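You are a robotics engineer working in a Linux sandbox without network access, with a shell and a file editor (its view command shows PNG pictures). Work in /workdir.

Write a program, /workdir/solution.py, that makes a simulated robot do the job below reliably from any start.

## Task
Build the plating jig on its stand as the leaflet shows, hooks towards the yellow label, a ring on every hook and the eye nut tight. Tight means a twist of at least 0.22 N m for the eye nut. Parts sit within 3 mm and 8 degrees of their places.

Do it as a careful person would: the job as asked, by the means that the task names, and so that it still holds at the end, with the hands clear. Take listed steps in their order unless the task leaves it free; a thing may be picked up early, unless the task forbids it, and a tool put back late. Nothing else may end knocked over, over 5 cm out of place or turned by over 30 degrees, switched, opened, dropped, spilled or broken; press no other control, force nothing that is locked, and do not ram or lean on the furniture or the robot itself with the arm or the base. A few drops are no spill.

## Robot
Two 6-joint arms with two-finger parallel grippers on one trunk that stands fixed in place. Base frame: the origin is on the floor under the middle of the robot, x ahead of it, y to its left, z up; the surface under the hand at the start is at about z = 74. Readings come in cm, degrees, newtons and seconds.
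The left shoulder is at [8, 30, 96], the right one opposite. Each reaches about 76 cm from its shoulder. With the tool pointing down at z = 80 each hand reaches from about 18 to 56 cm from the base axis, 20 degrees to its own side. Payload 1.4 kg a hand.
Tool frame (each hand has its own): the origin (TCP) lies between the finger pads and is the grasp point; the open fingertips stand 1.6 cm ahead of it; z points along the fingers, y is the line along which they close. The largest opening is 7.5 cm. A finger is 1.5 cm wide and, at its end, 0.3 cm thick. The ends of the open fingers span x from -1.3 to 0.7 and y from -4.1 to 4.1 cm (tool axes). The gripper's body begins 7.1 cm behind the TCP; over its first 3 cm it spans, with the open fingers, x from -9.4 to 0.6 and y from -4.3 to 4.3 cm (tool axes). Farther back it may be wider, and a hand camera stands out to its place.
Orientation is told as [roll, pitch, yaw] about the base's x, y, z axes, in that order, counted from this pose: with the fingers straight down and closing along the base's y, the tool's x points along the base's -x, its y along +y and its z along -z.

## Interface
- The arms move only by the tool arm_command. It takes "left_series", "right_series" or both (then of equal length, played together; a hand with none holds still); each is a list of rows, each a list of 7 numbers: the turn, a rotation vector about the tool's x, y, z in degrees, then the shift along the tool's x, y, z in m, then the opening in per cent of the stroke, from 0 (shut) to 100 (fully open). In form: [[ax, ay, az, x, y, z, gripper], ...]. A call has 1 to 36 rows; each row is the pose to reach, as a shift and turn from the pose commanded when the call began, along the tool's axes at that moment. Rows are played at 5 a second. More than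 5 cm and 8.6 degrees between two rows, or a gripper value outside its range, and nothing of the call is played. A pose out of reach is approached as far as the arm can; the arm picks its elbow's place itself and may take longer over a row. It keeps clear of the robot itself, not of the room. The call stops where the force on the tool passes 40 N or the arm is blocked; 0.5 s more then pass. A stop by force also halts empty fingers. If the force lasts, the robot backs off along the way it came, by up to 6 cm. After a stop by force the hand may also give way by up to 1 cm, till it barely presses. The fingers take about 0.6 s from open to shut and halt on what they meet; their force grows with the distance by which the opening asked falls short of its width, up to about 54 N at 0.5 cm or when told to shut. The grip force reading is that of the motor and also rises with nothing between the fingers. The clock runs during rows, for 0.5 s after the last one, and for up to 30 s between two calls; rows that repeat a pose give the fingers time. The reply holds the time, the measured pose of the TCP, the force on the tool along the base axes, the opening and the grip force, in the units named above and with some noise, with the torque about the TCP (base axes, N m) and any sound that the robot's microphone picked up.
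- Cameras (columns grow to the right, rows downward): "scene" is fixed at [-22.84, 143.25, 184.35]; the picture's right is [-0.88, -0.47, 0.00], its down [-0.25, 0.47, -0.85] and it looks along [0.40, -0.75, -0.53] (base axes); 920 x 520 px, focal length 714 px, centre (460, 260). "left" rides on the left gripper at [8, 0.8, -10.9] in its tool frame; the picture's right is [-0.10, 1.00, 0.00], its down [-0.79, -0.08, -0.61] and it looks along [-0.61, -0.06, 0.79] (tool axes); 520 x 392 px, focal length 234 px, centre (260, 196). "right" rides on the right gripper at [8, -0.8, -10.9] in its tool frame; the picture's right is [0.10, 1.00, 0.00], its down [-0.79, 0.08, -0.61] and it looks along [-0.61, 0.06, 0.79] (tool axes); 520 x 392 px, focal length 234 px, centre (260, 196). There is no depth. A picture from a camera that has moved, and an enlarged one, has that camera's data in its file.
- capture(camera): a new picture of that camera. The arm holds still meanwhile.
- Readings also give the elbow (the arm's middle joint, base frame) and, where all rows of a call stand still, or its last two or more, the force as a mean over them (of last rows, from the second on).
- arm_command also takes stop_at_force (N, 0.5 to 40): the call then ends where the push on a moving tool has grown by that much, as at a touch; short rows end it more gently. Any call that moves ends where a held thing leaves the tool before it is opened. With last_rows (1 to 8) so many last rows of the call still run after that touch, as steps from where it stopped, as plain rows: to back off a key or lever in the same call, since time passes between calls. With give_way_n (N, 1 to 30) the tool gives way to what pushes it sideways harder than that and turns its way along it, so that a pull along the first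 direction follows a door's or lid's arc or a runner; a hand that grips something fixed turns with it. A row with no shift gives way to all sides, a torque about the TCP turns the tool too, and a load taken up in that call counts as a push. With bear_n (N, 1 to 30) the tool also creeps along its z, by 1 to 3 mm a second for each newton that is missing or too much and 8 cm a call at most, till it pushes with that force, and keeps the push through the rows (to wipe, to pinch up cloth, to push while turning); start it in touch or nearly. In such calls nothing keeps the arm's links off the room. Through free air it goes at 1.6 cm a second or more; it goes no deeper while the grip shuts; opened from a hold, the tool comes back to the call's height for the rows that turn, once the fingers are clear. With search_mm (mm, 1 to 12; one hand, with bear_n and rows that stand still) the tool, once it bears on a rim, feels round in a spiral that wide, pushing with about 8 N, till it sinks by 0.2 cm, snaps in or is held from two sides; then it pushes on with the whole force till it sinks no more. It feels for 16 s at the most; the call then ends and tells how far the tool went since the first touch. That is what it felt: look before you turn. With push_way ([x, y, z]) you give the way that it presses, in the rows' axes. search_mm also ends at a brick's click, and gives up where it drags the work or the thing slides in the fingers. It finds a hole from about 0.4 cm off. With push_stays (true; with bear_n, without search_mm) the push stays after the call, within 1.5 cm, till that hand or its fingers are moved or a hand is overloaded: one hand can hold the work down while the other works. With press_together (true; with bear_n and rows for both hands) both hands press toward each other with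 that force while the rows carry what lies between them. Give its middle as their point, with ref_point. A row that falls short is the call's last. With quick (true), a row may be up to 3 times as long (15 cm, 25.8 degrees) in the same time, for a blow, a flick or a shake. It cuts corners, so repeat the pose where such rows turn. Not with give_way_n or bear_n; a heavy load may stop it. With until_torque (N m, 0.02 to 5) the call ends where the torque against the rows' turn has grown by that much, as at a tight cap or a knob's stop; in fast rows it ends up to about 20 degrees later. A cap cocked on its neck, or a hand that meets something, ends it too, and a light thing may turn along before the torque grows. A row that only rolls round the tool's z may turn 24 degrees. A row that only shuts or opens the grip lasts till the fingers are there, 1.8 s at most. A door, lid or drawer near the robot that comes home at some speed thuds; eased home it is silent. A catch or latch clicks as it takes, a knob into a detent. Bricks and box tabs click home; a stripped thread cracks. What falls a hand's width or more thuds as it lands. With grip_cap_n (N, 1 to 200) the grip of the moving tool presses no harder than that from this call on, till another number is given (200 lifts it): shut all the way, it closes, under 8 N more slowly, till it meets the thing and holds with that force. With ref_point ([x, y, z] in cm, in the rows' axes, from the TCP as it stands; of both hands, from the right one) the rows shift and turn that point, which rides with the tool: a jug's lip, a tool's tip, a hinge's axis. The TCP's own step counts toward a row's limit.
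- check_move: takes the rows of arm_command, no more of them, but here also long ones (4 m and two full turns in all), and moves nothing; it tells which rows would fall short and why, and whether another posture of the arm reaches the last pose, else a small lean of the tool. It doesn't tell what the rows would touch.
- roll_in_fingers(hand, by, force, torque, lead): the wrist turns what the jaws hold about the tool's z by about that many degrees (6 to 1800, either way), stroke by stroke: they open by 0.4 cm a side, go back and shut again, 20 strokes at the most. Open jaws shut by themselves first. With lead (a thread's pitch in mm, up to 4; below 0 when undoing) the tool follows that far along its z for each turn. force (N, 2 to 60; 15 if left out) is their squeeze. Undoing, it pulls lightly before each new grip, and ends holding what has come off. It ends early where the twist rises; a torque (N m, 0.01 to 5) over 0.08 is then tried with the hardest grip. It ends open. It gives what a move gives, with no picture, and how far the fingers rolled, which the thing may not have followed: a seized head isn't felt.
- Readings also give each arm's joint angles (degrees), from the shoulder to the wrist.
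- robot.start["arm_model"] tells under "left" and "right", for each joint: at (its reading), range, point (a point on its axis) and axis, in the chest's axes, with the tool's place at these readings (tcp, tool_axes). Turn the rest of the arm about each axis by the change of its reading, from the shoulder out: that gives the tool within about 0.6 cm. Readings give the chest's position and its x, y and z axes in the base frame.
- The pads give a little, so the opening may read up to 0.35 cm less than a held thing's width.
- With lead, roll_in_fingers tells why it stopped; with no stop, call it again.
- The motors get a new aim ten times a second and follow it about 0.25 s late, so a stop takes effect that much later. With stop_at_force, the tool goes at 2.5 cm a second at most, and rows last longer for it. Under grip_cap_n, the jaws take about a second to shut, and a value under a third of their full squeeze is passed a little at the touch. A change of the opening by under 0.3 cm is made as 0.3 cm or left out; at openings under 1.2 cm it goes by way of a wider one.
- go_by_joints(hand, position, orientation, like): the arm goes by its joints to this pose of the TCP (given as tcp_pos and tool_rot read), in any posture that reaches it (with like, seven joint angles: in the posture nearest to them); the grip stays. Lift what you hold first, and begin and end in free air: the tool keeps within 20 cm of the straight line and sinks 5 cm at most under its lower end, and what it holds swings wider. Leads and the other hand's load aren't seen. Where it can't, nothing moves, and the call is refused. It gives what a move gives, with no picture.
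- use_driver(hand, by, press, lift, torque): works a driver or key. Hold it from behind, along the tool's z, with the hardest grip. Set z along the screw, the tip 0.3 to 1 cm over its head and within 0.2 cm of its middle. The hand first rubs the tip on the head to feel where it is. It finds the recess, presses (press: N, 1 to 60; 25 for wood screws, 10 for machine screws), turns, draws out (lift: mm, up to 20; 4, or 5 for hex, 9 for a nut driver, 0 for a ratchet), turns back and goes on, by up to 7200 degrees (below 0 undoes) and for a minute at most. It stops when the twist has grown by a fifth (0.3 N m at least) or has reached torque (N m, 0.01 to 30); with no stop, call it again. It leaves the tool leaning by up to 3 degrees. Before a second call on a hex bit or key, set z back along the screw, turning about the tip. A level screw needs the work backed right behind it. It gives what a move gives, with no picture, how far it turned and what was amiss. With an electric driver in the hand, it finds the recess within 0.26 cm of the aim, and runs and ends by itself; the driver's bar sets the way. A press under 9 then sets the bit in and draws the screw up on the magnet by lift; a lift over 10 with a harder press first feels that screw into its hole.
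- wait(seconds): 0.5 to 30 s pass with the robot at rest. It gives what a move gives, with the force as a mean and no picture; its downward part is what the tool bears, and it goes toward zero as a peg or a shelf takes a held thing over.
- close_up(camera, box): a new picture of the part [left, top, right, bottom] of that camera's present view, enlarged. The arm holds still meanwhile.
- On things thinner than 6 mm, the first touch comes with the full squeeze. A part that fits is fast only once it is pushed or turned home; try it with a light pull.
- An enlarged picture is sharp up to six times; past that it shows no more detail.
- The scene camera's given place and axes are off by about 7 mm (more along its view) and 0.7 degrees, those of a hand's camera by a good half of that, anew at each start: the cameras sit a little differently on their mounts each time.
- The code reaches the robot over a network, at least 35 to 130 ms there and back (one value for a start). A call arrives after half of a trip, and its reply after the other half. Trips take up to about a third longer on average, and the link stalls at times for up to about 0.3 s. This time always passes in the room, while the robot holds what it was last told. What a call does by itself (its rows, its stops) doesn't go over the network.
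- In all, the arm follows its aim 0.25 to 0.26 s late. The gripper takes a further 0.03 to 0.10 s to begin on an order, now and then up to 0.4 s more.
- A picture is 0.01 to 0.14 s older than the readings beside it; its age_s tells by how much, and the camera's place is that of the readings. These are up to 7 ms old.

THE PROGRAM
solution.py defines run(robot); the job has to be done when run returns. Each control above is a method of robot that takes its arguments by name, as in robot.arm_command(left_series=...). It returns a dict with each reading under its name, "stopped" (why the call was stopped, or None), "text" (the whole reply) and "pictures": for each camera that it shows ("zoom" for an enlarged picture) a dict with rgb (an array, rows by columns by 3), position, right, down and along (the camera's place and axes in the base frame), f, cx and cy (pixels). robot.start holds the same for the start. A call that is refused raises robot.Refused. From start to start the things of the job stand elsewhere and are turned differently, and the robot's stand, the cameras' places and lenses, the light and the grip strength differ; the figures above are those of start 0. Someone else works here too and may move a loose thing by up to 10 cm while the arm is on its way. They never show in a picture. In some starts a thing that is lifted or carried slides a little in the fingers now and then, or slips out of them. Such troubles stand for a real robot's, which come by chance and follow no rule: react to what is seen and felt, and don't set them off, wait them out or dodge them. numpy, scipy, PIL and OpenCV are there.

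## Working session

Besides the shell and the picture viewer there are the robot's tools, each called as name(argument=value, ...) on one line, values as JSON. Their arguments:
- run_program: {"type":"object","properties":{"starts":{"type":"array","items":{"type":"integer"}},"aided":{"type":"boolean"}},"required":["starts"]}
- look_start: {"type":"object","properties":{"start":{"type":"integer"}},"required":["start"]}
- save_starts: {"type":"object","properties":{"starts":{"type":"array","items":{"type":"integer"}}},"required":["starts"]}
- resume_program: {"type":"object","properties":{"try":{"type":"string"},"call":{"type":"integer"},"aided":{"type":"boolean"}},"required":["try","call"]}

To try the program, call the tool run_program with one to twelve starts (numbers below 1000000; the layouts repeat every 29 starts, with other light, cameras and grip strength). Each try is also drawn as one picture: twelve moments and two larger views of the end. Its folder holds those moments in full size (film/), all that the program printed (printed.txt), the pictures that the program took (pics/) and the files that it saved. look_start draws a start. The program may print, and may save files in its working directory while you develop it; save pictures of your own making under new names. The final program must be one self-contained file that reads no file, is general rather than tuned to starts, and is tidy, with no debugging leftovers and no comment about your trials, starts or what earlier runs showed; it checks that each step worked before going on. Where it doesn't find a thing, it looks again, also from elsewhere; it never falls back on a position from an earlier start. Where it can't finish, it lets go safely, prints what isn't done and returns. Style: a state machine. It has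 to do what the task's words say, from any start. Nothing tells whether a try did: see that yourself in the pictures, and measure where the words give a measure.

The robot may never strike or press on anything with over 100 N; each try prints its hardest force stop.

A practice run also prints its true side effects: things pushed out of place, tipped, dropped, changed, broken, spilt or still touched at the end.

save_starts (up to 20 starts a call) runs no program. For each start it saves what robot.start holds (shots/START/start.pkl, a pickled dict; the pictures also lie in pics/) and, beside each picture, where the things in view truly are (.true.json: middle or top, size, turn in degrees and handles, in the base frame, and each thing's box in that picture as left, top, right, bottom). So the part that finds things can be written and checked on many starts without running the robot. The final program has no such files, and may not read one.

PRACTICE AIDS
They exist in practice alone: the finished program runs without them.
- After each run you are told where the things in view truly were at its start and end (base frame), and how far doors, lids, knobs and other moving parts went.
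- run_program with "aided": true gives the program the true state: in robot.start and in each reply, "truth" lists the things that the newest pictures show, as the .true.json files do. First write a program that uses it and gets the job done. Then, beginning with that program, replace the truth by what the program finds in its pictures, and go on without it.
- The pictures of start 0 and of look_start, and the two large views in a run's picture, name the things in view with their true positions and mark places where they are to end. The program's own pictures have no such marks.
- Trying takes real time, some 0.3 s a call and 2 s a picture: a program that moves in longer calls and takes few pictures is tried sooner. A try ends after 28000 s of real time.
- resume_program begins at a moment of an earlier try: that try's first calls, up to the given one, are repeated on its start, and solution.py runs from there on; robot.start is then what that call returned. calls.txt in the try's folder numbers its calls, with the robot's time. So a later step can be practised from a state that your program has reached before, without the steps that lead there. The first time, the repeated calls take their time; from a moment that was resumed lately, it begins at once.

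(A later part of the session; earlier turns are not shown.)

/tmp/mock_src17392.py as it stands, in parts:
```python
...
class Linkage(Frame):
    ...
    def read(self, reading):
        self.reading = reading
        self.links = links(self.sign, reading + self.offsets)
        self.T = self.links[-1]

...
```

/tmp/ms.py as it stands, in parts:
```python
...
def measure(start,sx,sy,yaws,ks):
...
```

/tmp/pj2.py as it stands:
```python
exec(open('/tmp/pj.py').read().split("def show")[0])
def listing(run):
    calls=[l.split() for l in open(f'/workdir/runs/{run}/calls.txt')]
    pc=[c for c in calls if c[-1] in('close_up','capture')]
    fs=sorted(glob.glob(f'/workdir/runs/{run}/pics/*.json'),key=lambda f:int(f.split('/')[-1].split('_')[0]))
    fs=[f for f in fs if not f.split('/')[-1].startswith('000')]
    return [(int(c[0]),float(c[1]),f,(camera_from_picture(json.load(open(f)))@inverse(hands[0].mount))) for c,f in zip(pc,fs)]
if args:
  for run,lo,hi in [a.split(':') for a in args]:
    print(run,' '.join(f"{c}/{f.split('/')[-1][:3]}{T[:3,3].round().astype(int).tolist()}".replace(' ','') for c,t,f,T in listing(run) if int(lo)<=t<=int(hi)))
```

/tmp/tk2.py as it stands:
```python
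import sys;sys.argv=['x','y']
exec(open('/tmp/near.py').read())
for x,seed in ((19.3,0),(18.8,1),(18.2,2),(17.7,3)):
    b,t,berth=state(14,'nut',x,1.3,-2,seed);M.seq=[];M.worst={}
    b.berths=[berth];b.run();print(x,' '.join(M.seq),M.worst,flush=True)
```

View /workdir/v/a.png

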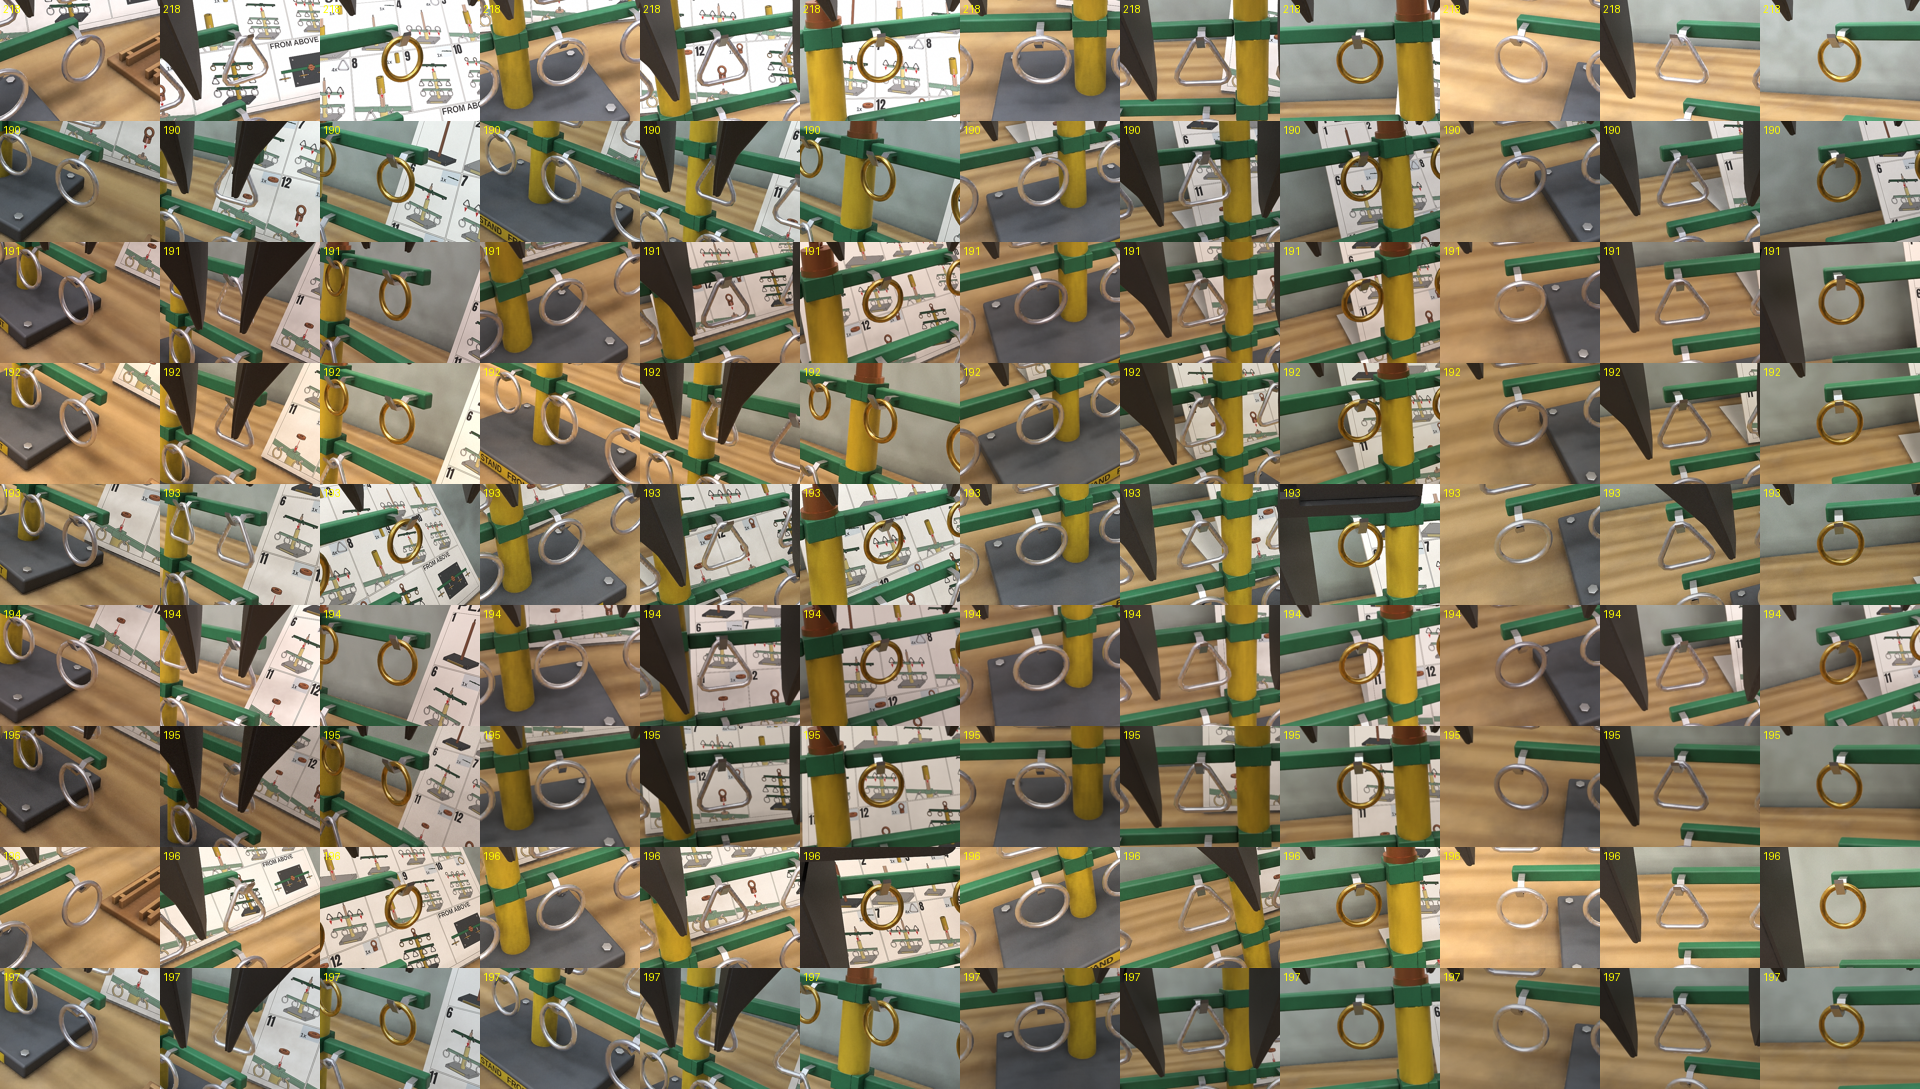

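```bash
cd /workdir && sed -i 's/M.seq=\[\];M.worst={}/M.seq=[];M.worst={};M.cpu={}/' /tmp/tk2.py && cat > /tmp/ms2.py <<'E'
import sys;sys.argv=['x','y']
exec(open('/tmp/ms.py').read())
measure(194,59.5,13.5,(-90,-91,-92),(1,));measure(192,54.5,8.5,(-93,-92,-97),(2,10));measure(190,59.5,3.5,(-91,-90,-92),(8,1));measure(193,49.5,18.5,(-92,-91,-92),(11,));measure(197,54.5,8.5,(-93,-86,-92),(4,))
E
export OMP_NUM_THREADS=1; (N=1 timeout 30 python /tmp/tk2.py > /tmp/n1.txt 2>&1 & timeout 30 python /tmp/ms2.py > /tmp/n2.txt 2>&1; wait); sed 's/np.float64//g' /tmp/n1.txt /tmp/n2.txt
```

```text
The jig is built.
19.3 <rethink> Lnu <face_nut> <face_nut> <face_nut> <face_nut> {}
The jig is built.
18.8 <rethink> Lnu <face_nut> <face_nut> <face_nut> <face_nut> {}
The jig is built.
18.2 <rethink> <rethink> Lnu <face_nut> <face_nut> <face_nut> <face_nut> {}
The jig is built.
17.7 <rethink> <rethink> Lnu <face_nut> <face_nut> <face_nut> <face_nut> {}
194 1 triangle ring -12.0 cam 1.1 -0.7 [(0.61), (0.41), (0.62)] rot vs bar [-2.6 -0.5 -6.3] off [0. 0. 0.]
192 2 small ring -12.0 cam -1.0 0.2 [(0.93), (0.85), (0.95)] rot vs bar [-0.2  2.3  3.9] off [ 0.  -0.   0.1]
192 10 triangle ring 12.0 cam -0.4 1.1 [(0.84), (0.87), (0.85)] rot vs bar [ 0.1  1.3 -1.7] off [-0.1 -0.  -0. ]
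190 8 small ring 4.0 cam 3.8 -0.1 [(0.9), (0.74), (0.9)] rot vs bar [0.4 2.3 2.1] off [-0.  -0.1  0.1]
190 1 triangle ring -12.0 cam 1.1 -0.7 [(0.66), (0.36), (0.66)] rot vs bar [-1.4  5.7 -4. ] off [0. 0. 0.]
193 11 small ring 12.0 cam -1.6 -0.7 [(0.93), (0.89), (0.94)] rot vs bar [-0.2 -1.8 -1.1] off [ 0.2 -0.   0. ]
197 4 triangle ring -4.0 cam 5.0 -2.2 [(0.54), (0.37), (0.59)] rot vs bar [ 0.7  3.9 -1.7] off [0.1 0.  0. ]
```

```bash
cd /workdir; cmp solution.py /tmp/sol_032.py && echo same; wc -l solution.py; diff /tmp/sol_031.py solution.py
```

```text
same
2862 solution.py
1402a1403
>     The trunk's shape has a wide margin, of which leeway gives up some centimetres for a part that lies right before it.
1407c1408
<         self.surveyed, self.foreseen = False, []
---
>         self.surveyed, self.foreseen, self.leeway = False, [], 0.0
1628c1629,1630
<         still = self.solids(hand.load, *left_out) + [(TRUNK, self.chest)] + self.unknown_space() + self.foreseen
---
>         trunk = TRUNK, shift(-self.leeway) @ self.chest
>         still = self.solids(hand.load, *left_out) + [trunk] + self.unknown_space() + self.foreseen
2320c2322
<         """No plan was found; postures that have failed get another chance."""
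---
>         """No plan was found; postures that have failed get another chance, as do those nearer to the trunk."""
2322c2324
<         self.planner.failures = []
---
>         self.planner.failures, self.bench.leeway = [], min(self.bench.leeway + 1, 2)
2337c2339
<         self.given_up += berths[:1] if berths[0].kind in RING_KINDS else self.berths
---
>         self.given_up += berths[:1] if berths[0].kind in RING_KINDS else self.empty_berths()
2685a2688
>         self.bench.leeway = 0.0
```

run_program(starts=[246,198])

```text
start 246: the program ran to its end; ended at 1510 s after 787 calls; force stops 0; side effects: none; picture: runs/033_start246/film.png
truly, at the start (base frame, cm): spacer tube middle [36.0, 31.5, 77.0], turned 58.0 degrees; hook bar middle [24.9, 27.5, 74.8], turned -109.0 degrees; large ring middle [31.4, -3.7, 77.4], turned -90.0 degrees; large ring middle [35.2, -3.7, 77.4], turned -90.0 degrees; large ring middle [39.4, -3.7, 77.4], turned -90.0 degrees; large ring middle [44.0, -3.7, 77.4], turned -90.0 degrees; spacer tube middle [43.7, 4.7, 77.0], turned -9.0 degrees; hook bar middle [37.4, 49.6, 74.8], turned -89.0 degrees; triangle ring middle [31.2, -11.5, 77.1], turned -90.0 degrees; triangle ring middle [35.4, -11.5, 77.1], turned -90.0 degrees; triangle ring middle [39.6, -11.5, 77.1], turned -90.0 degrees; triangle ring middle [43.8, -11.5, 77.1], turned -90.0 degrees; spacer tube middle [55.1, 17.5, 77.0], turned -171.0 degrees; hook bar middle [49.6, 42.5, 74.8], turned 111.0 degrees; small ring middle [31.0, -19.3, 76.7], turned -90.0 degrees; small ring middle [35.2, -19.3, 76.7], turned -90.0 degrees
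truly, at the end (base frame, cm): spacer tube middle [44.5, 18.4, 86.2], turned 106.0 degrees; hook bar middle [43.4, 18.6, 90.0], turned -93.0 degrees; large ring middle [41.9, 6.5, 80.2], turned -91.0 degrees; large ring middle [42.2, 30.5, 80.2], turned 90.0 degrees; large ring middle [42.0, 14.5, 80.1], turned -91.0 degrees; large ring middle [42.3, 22.5, 80.1], turned -91.0 degrees; spacer tube middle [44.5, 18.5, 78.6], turned 49.0 degrees; hook bar middle [43.4, 18.5, 82.4], turned -91.0 degrees; triangle ring middle [41.2, 6.3, 87.5], turned 92.0 degrees; triangle ring middle [42.4, 22.7, 88.1], turned -88.0 degrees; triangle ring middle [41.9, 14.7, 88.1], turned -95.0 degrees; triangle ring middle [42.6, 30.3, 87.5], turned 89.0 degrees; spacer tube middle [44.5, 18.5, 93.8], turned -94.0 degrees; hook bar middle [43.4, 18.6, 97.6], turned -95.0 degrees; small ring middle [43.2, 30.6, 96.0], turned -92.0 degrees; small ring middle [42.4, 22.7, 96.0], turned 82.0 degrees
hang: the triangle ring has turned between the fingers
going to look: the arm did not get there: the other is in the way
The jig is built.

start 198: the program ran to its end; ended at 1712 s after 863 calls; force stops 0; side effects: none; picture: runs/033_start198/film.png
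truly, at the start (base frame, cm): spacer tube middle [34.6, 42.5, 77.0], turned -4.0 degrees; hook bar middle [43.9, 37.5, 74.8], turned -86.0 degrees; large ring middle [46.4, -13.7, 77.4], turned -90.0 degrees; large ring middle [50.2, -13.7, 77.4], turned -90.0 degrees; large ring middle [54.4, -13.7, 77.4], turned -90.0 degrees; large ring middle [59.0, -13.7, 77.4], turned -90.0 degrees; spacer tube middle [36.0, 26.8, 77.0], turned 144.0 degrees; hook bar middle [51.9, 35.1, 74.8], turned -89.0 degrees; triangle ring middle [46.2, -21.5, 77.1], turned -90.0 degrees; triangle ring middle [50.4, -21.5, 77.1], turned -90.0 degrees; triangle ring middle [54.6, -21.5, 77.1], turned -90.0 degrees; triangle ring middle [58.8, -21.5, 77.1], turned -90.0 degrees; spacer tube middle [44.2, 8.8, 77.0], turned -109.0 degrees; hook bar middle [77.5, 39.1, 74.8], turned -97.0 degrees; small ring middle [46.0, -29.3, 76.7], turned -90.0 degrees; small ring middle [50.2, -29.3, 76.7], turned -90.0 degrees
truly, at the end (base frame, cm): spacer tube middle [59.4, 8.5, 86.2], turned -74.0 degrees; hook bar middle [58.4, 8.6, 90.0], turned -91.0 degrees; large ring middle [57.1, 20.5, 80.2], turned -91.0 degrees; large ring middle [57.3, 12.5, 80.2], turned -91.0 degrees; large ring middle [56.6, -3.5, 80.2], turned -88.0 degrees; large ring middle [56.9, 4.5, 80.2], turned -92.0 degrees; spacer tube middle [59.5, 8.5, 93.8], turned 82.0 degrees; hook bar middle [58.4, 8.5, 82.4], turned -91.0 degrees; triangle ring middle [57.1, 20.2, 87.5], turned 87.0 degrees; triangle ring middle [57.0, 12.2, 87.5], turned 90.0 degrees; triangle ring middle [56.8, -3.8, 87.5], turned -92.0 degrees; triangle ring middle [57.0, 5.0, 87.5], turned 87.0 degrees; spacer tube middle [59.5, 8.4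, 78.6], turned -69.0 degrees; hook bar middle [58.4, 8.6, 97.6], turned -97.0 degrees; small ring middle [57.7, 12.8, 96.0], turned -97.0 degrees; small ring middle [55.4, -3.0, 95.9], turned 76.0 degrees
grasp: the bar is not between the fingers
grasp: the bar is not between the fingers
grasp: the bar is not as it was seen
grasp: the bar is not between the fingers
reach: the bar does not show before the hand
reach: the triangle ring does not show before the hand
reach: the triangle ring does not show before the hand
bring: the bar slipped out
grasp: the small ring is not as it was seen
grasp: the fingers did not get round the small ring
grasp: the small ring is not as it was seen
grasp: the washer is not as it was seen
The jig is built.
```

View /workdir/runs/033_start246/film.png

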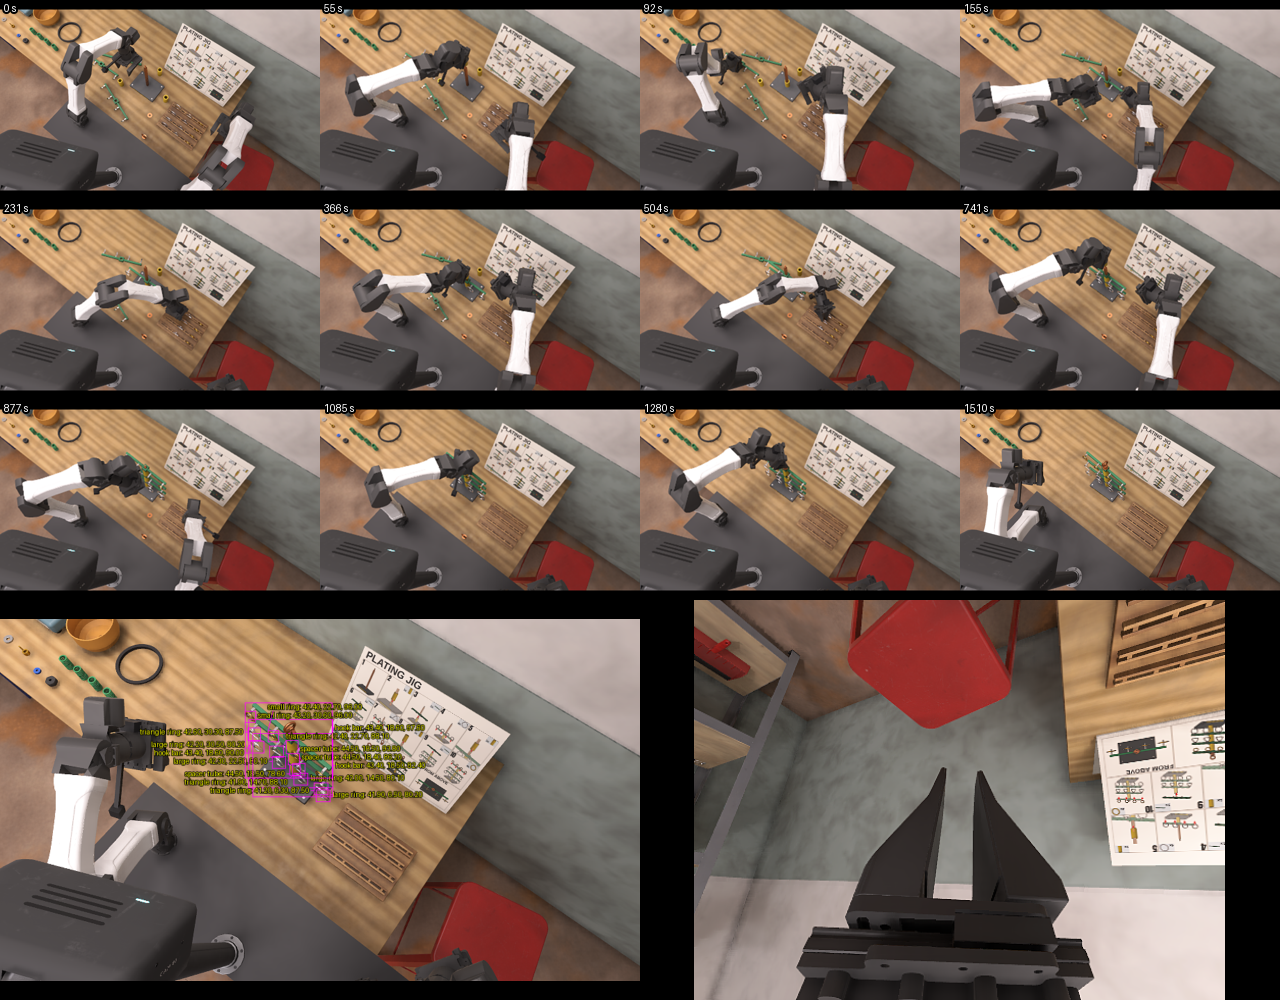

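View /workdir/runs/033_start198/film.png

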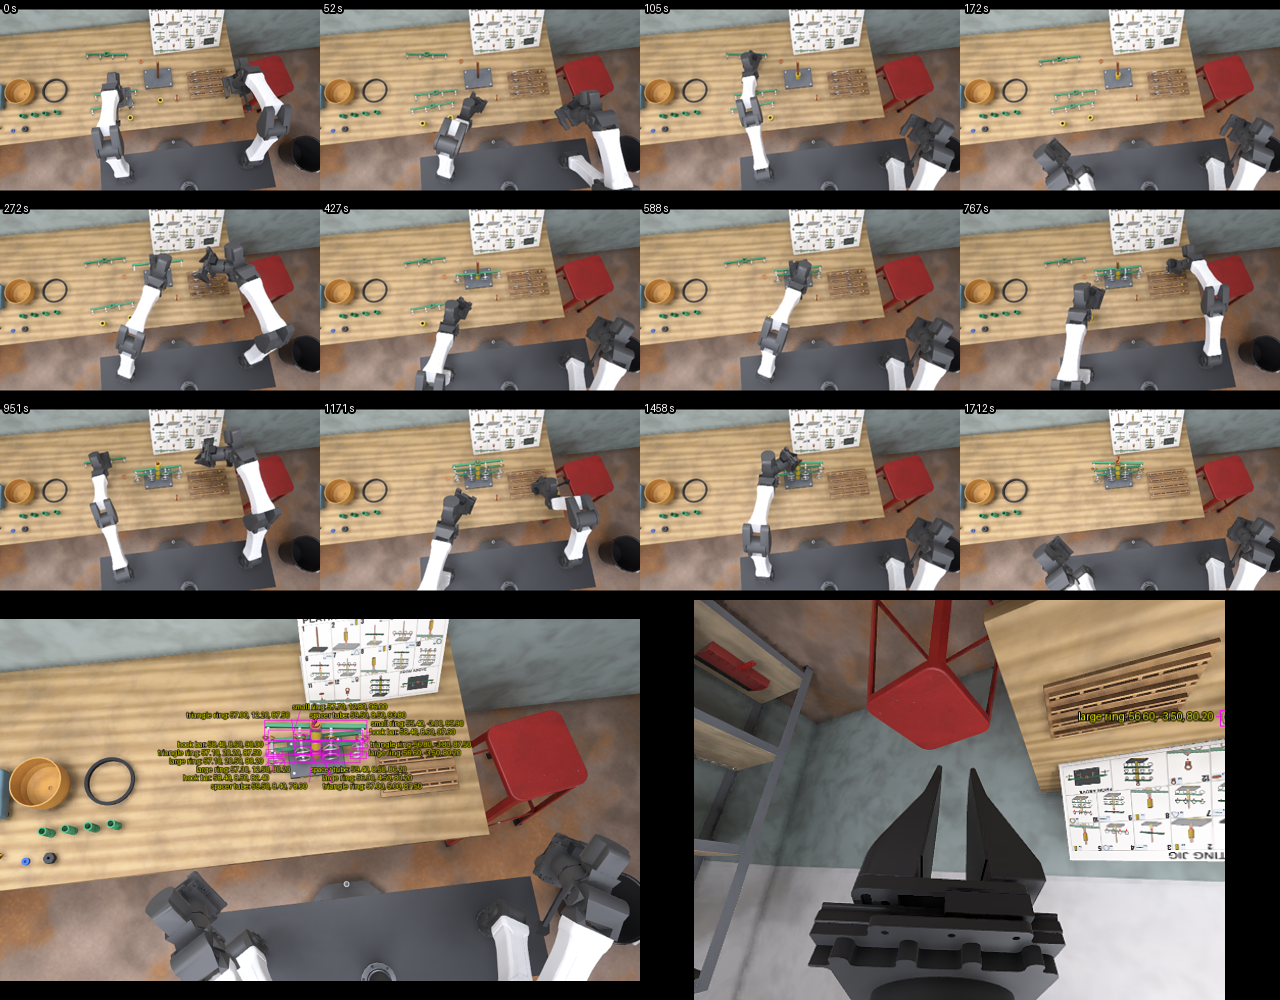

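```bash
cd /workdir; ls runs/033_start198 runs/033_start198/film; cat runs/033_start198/printed.txt
```

```text
runs/033_start198:
calls.txt
film
film.png
pics
printed.txt
solution.py

runs/033_start198/film:
00_0s.png
01_52s.png
02_105s.png
03_172s.png
04_272s.png
05_427s.png
06_588s.png
07_767s.png
08_951s.png
09_1171s.png
10_1458s.png
11_1712s.png
grasp: the bar is not between the fingers
grasp: the bar is not between the fingers
grasp: the bar is not as it was seen
grasp: the bar is not between the fingers
reach: the bar does not show before the hand
reach: the triangle ring does not show before the hand
reach: the triangle ring does not show before the hand
bring: the bar slipped out
grasp: the small ring is not as it was seen
grasp: the fingers did not get round the small ring
grasp: the small ring is not as it was seen
grasp: the washer is not as it was seen
The jig is built.
```

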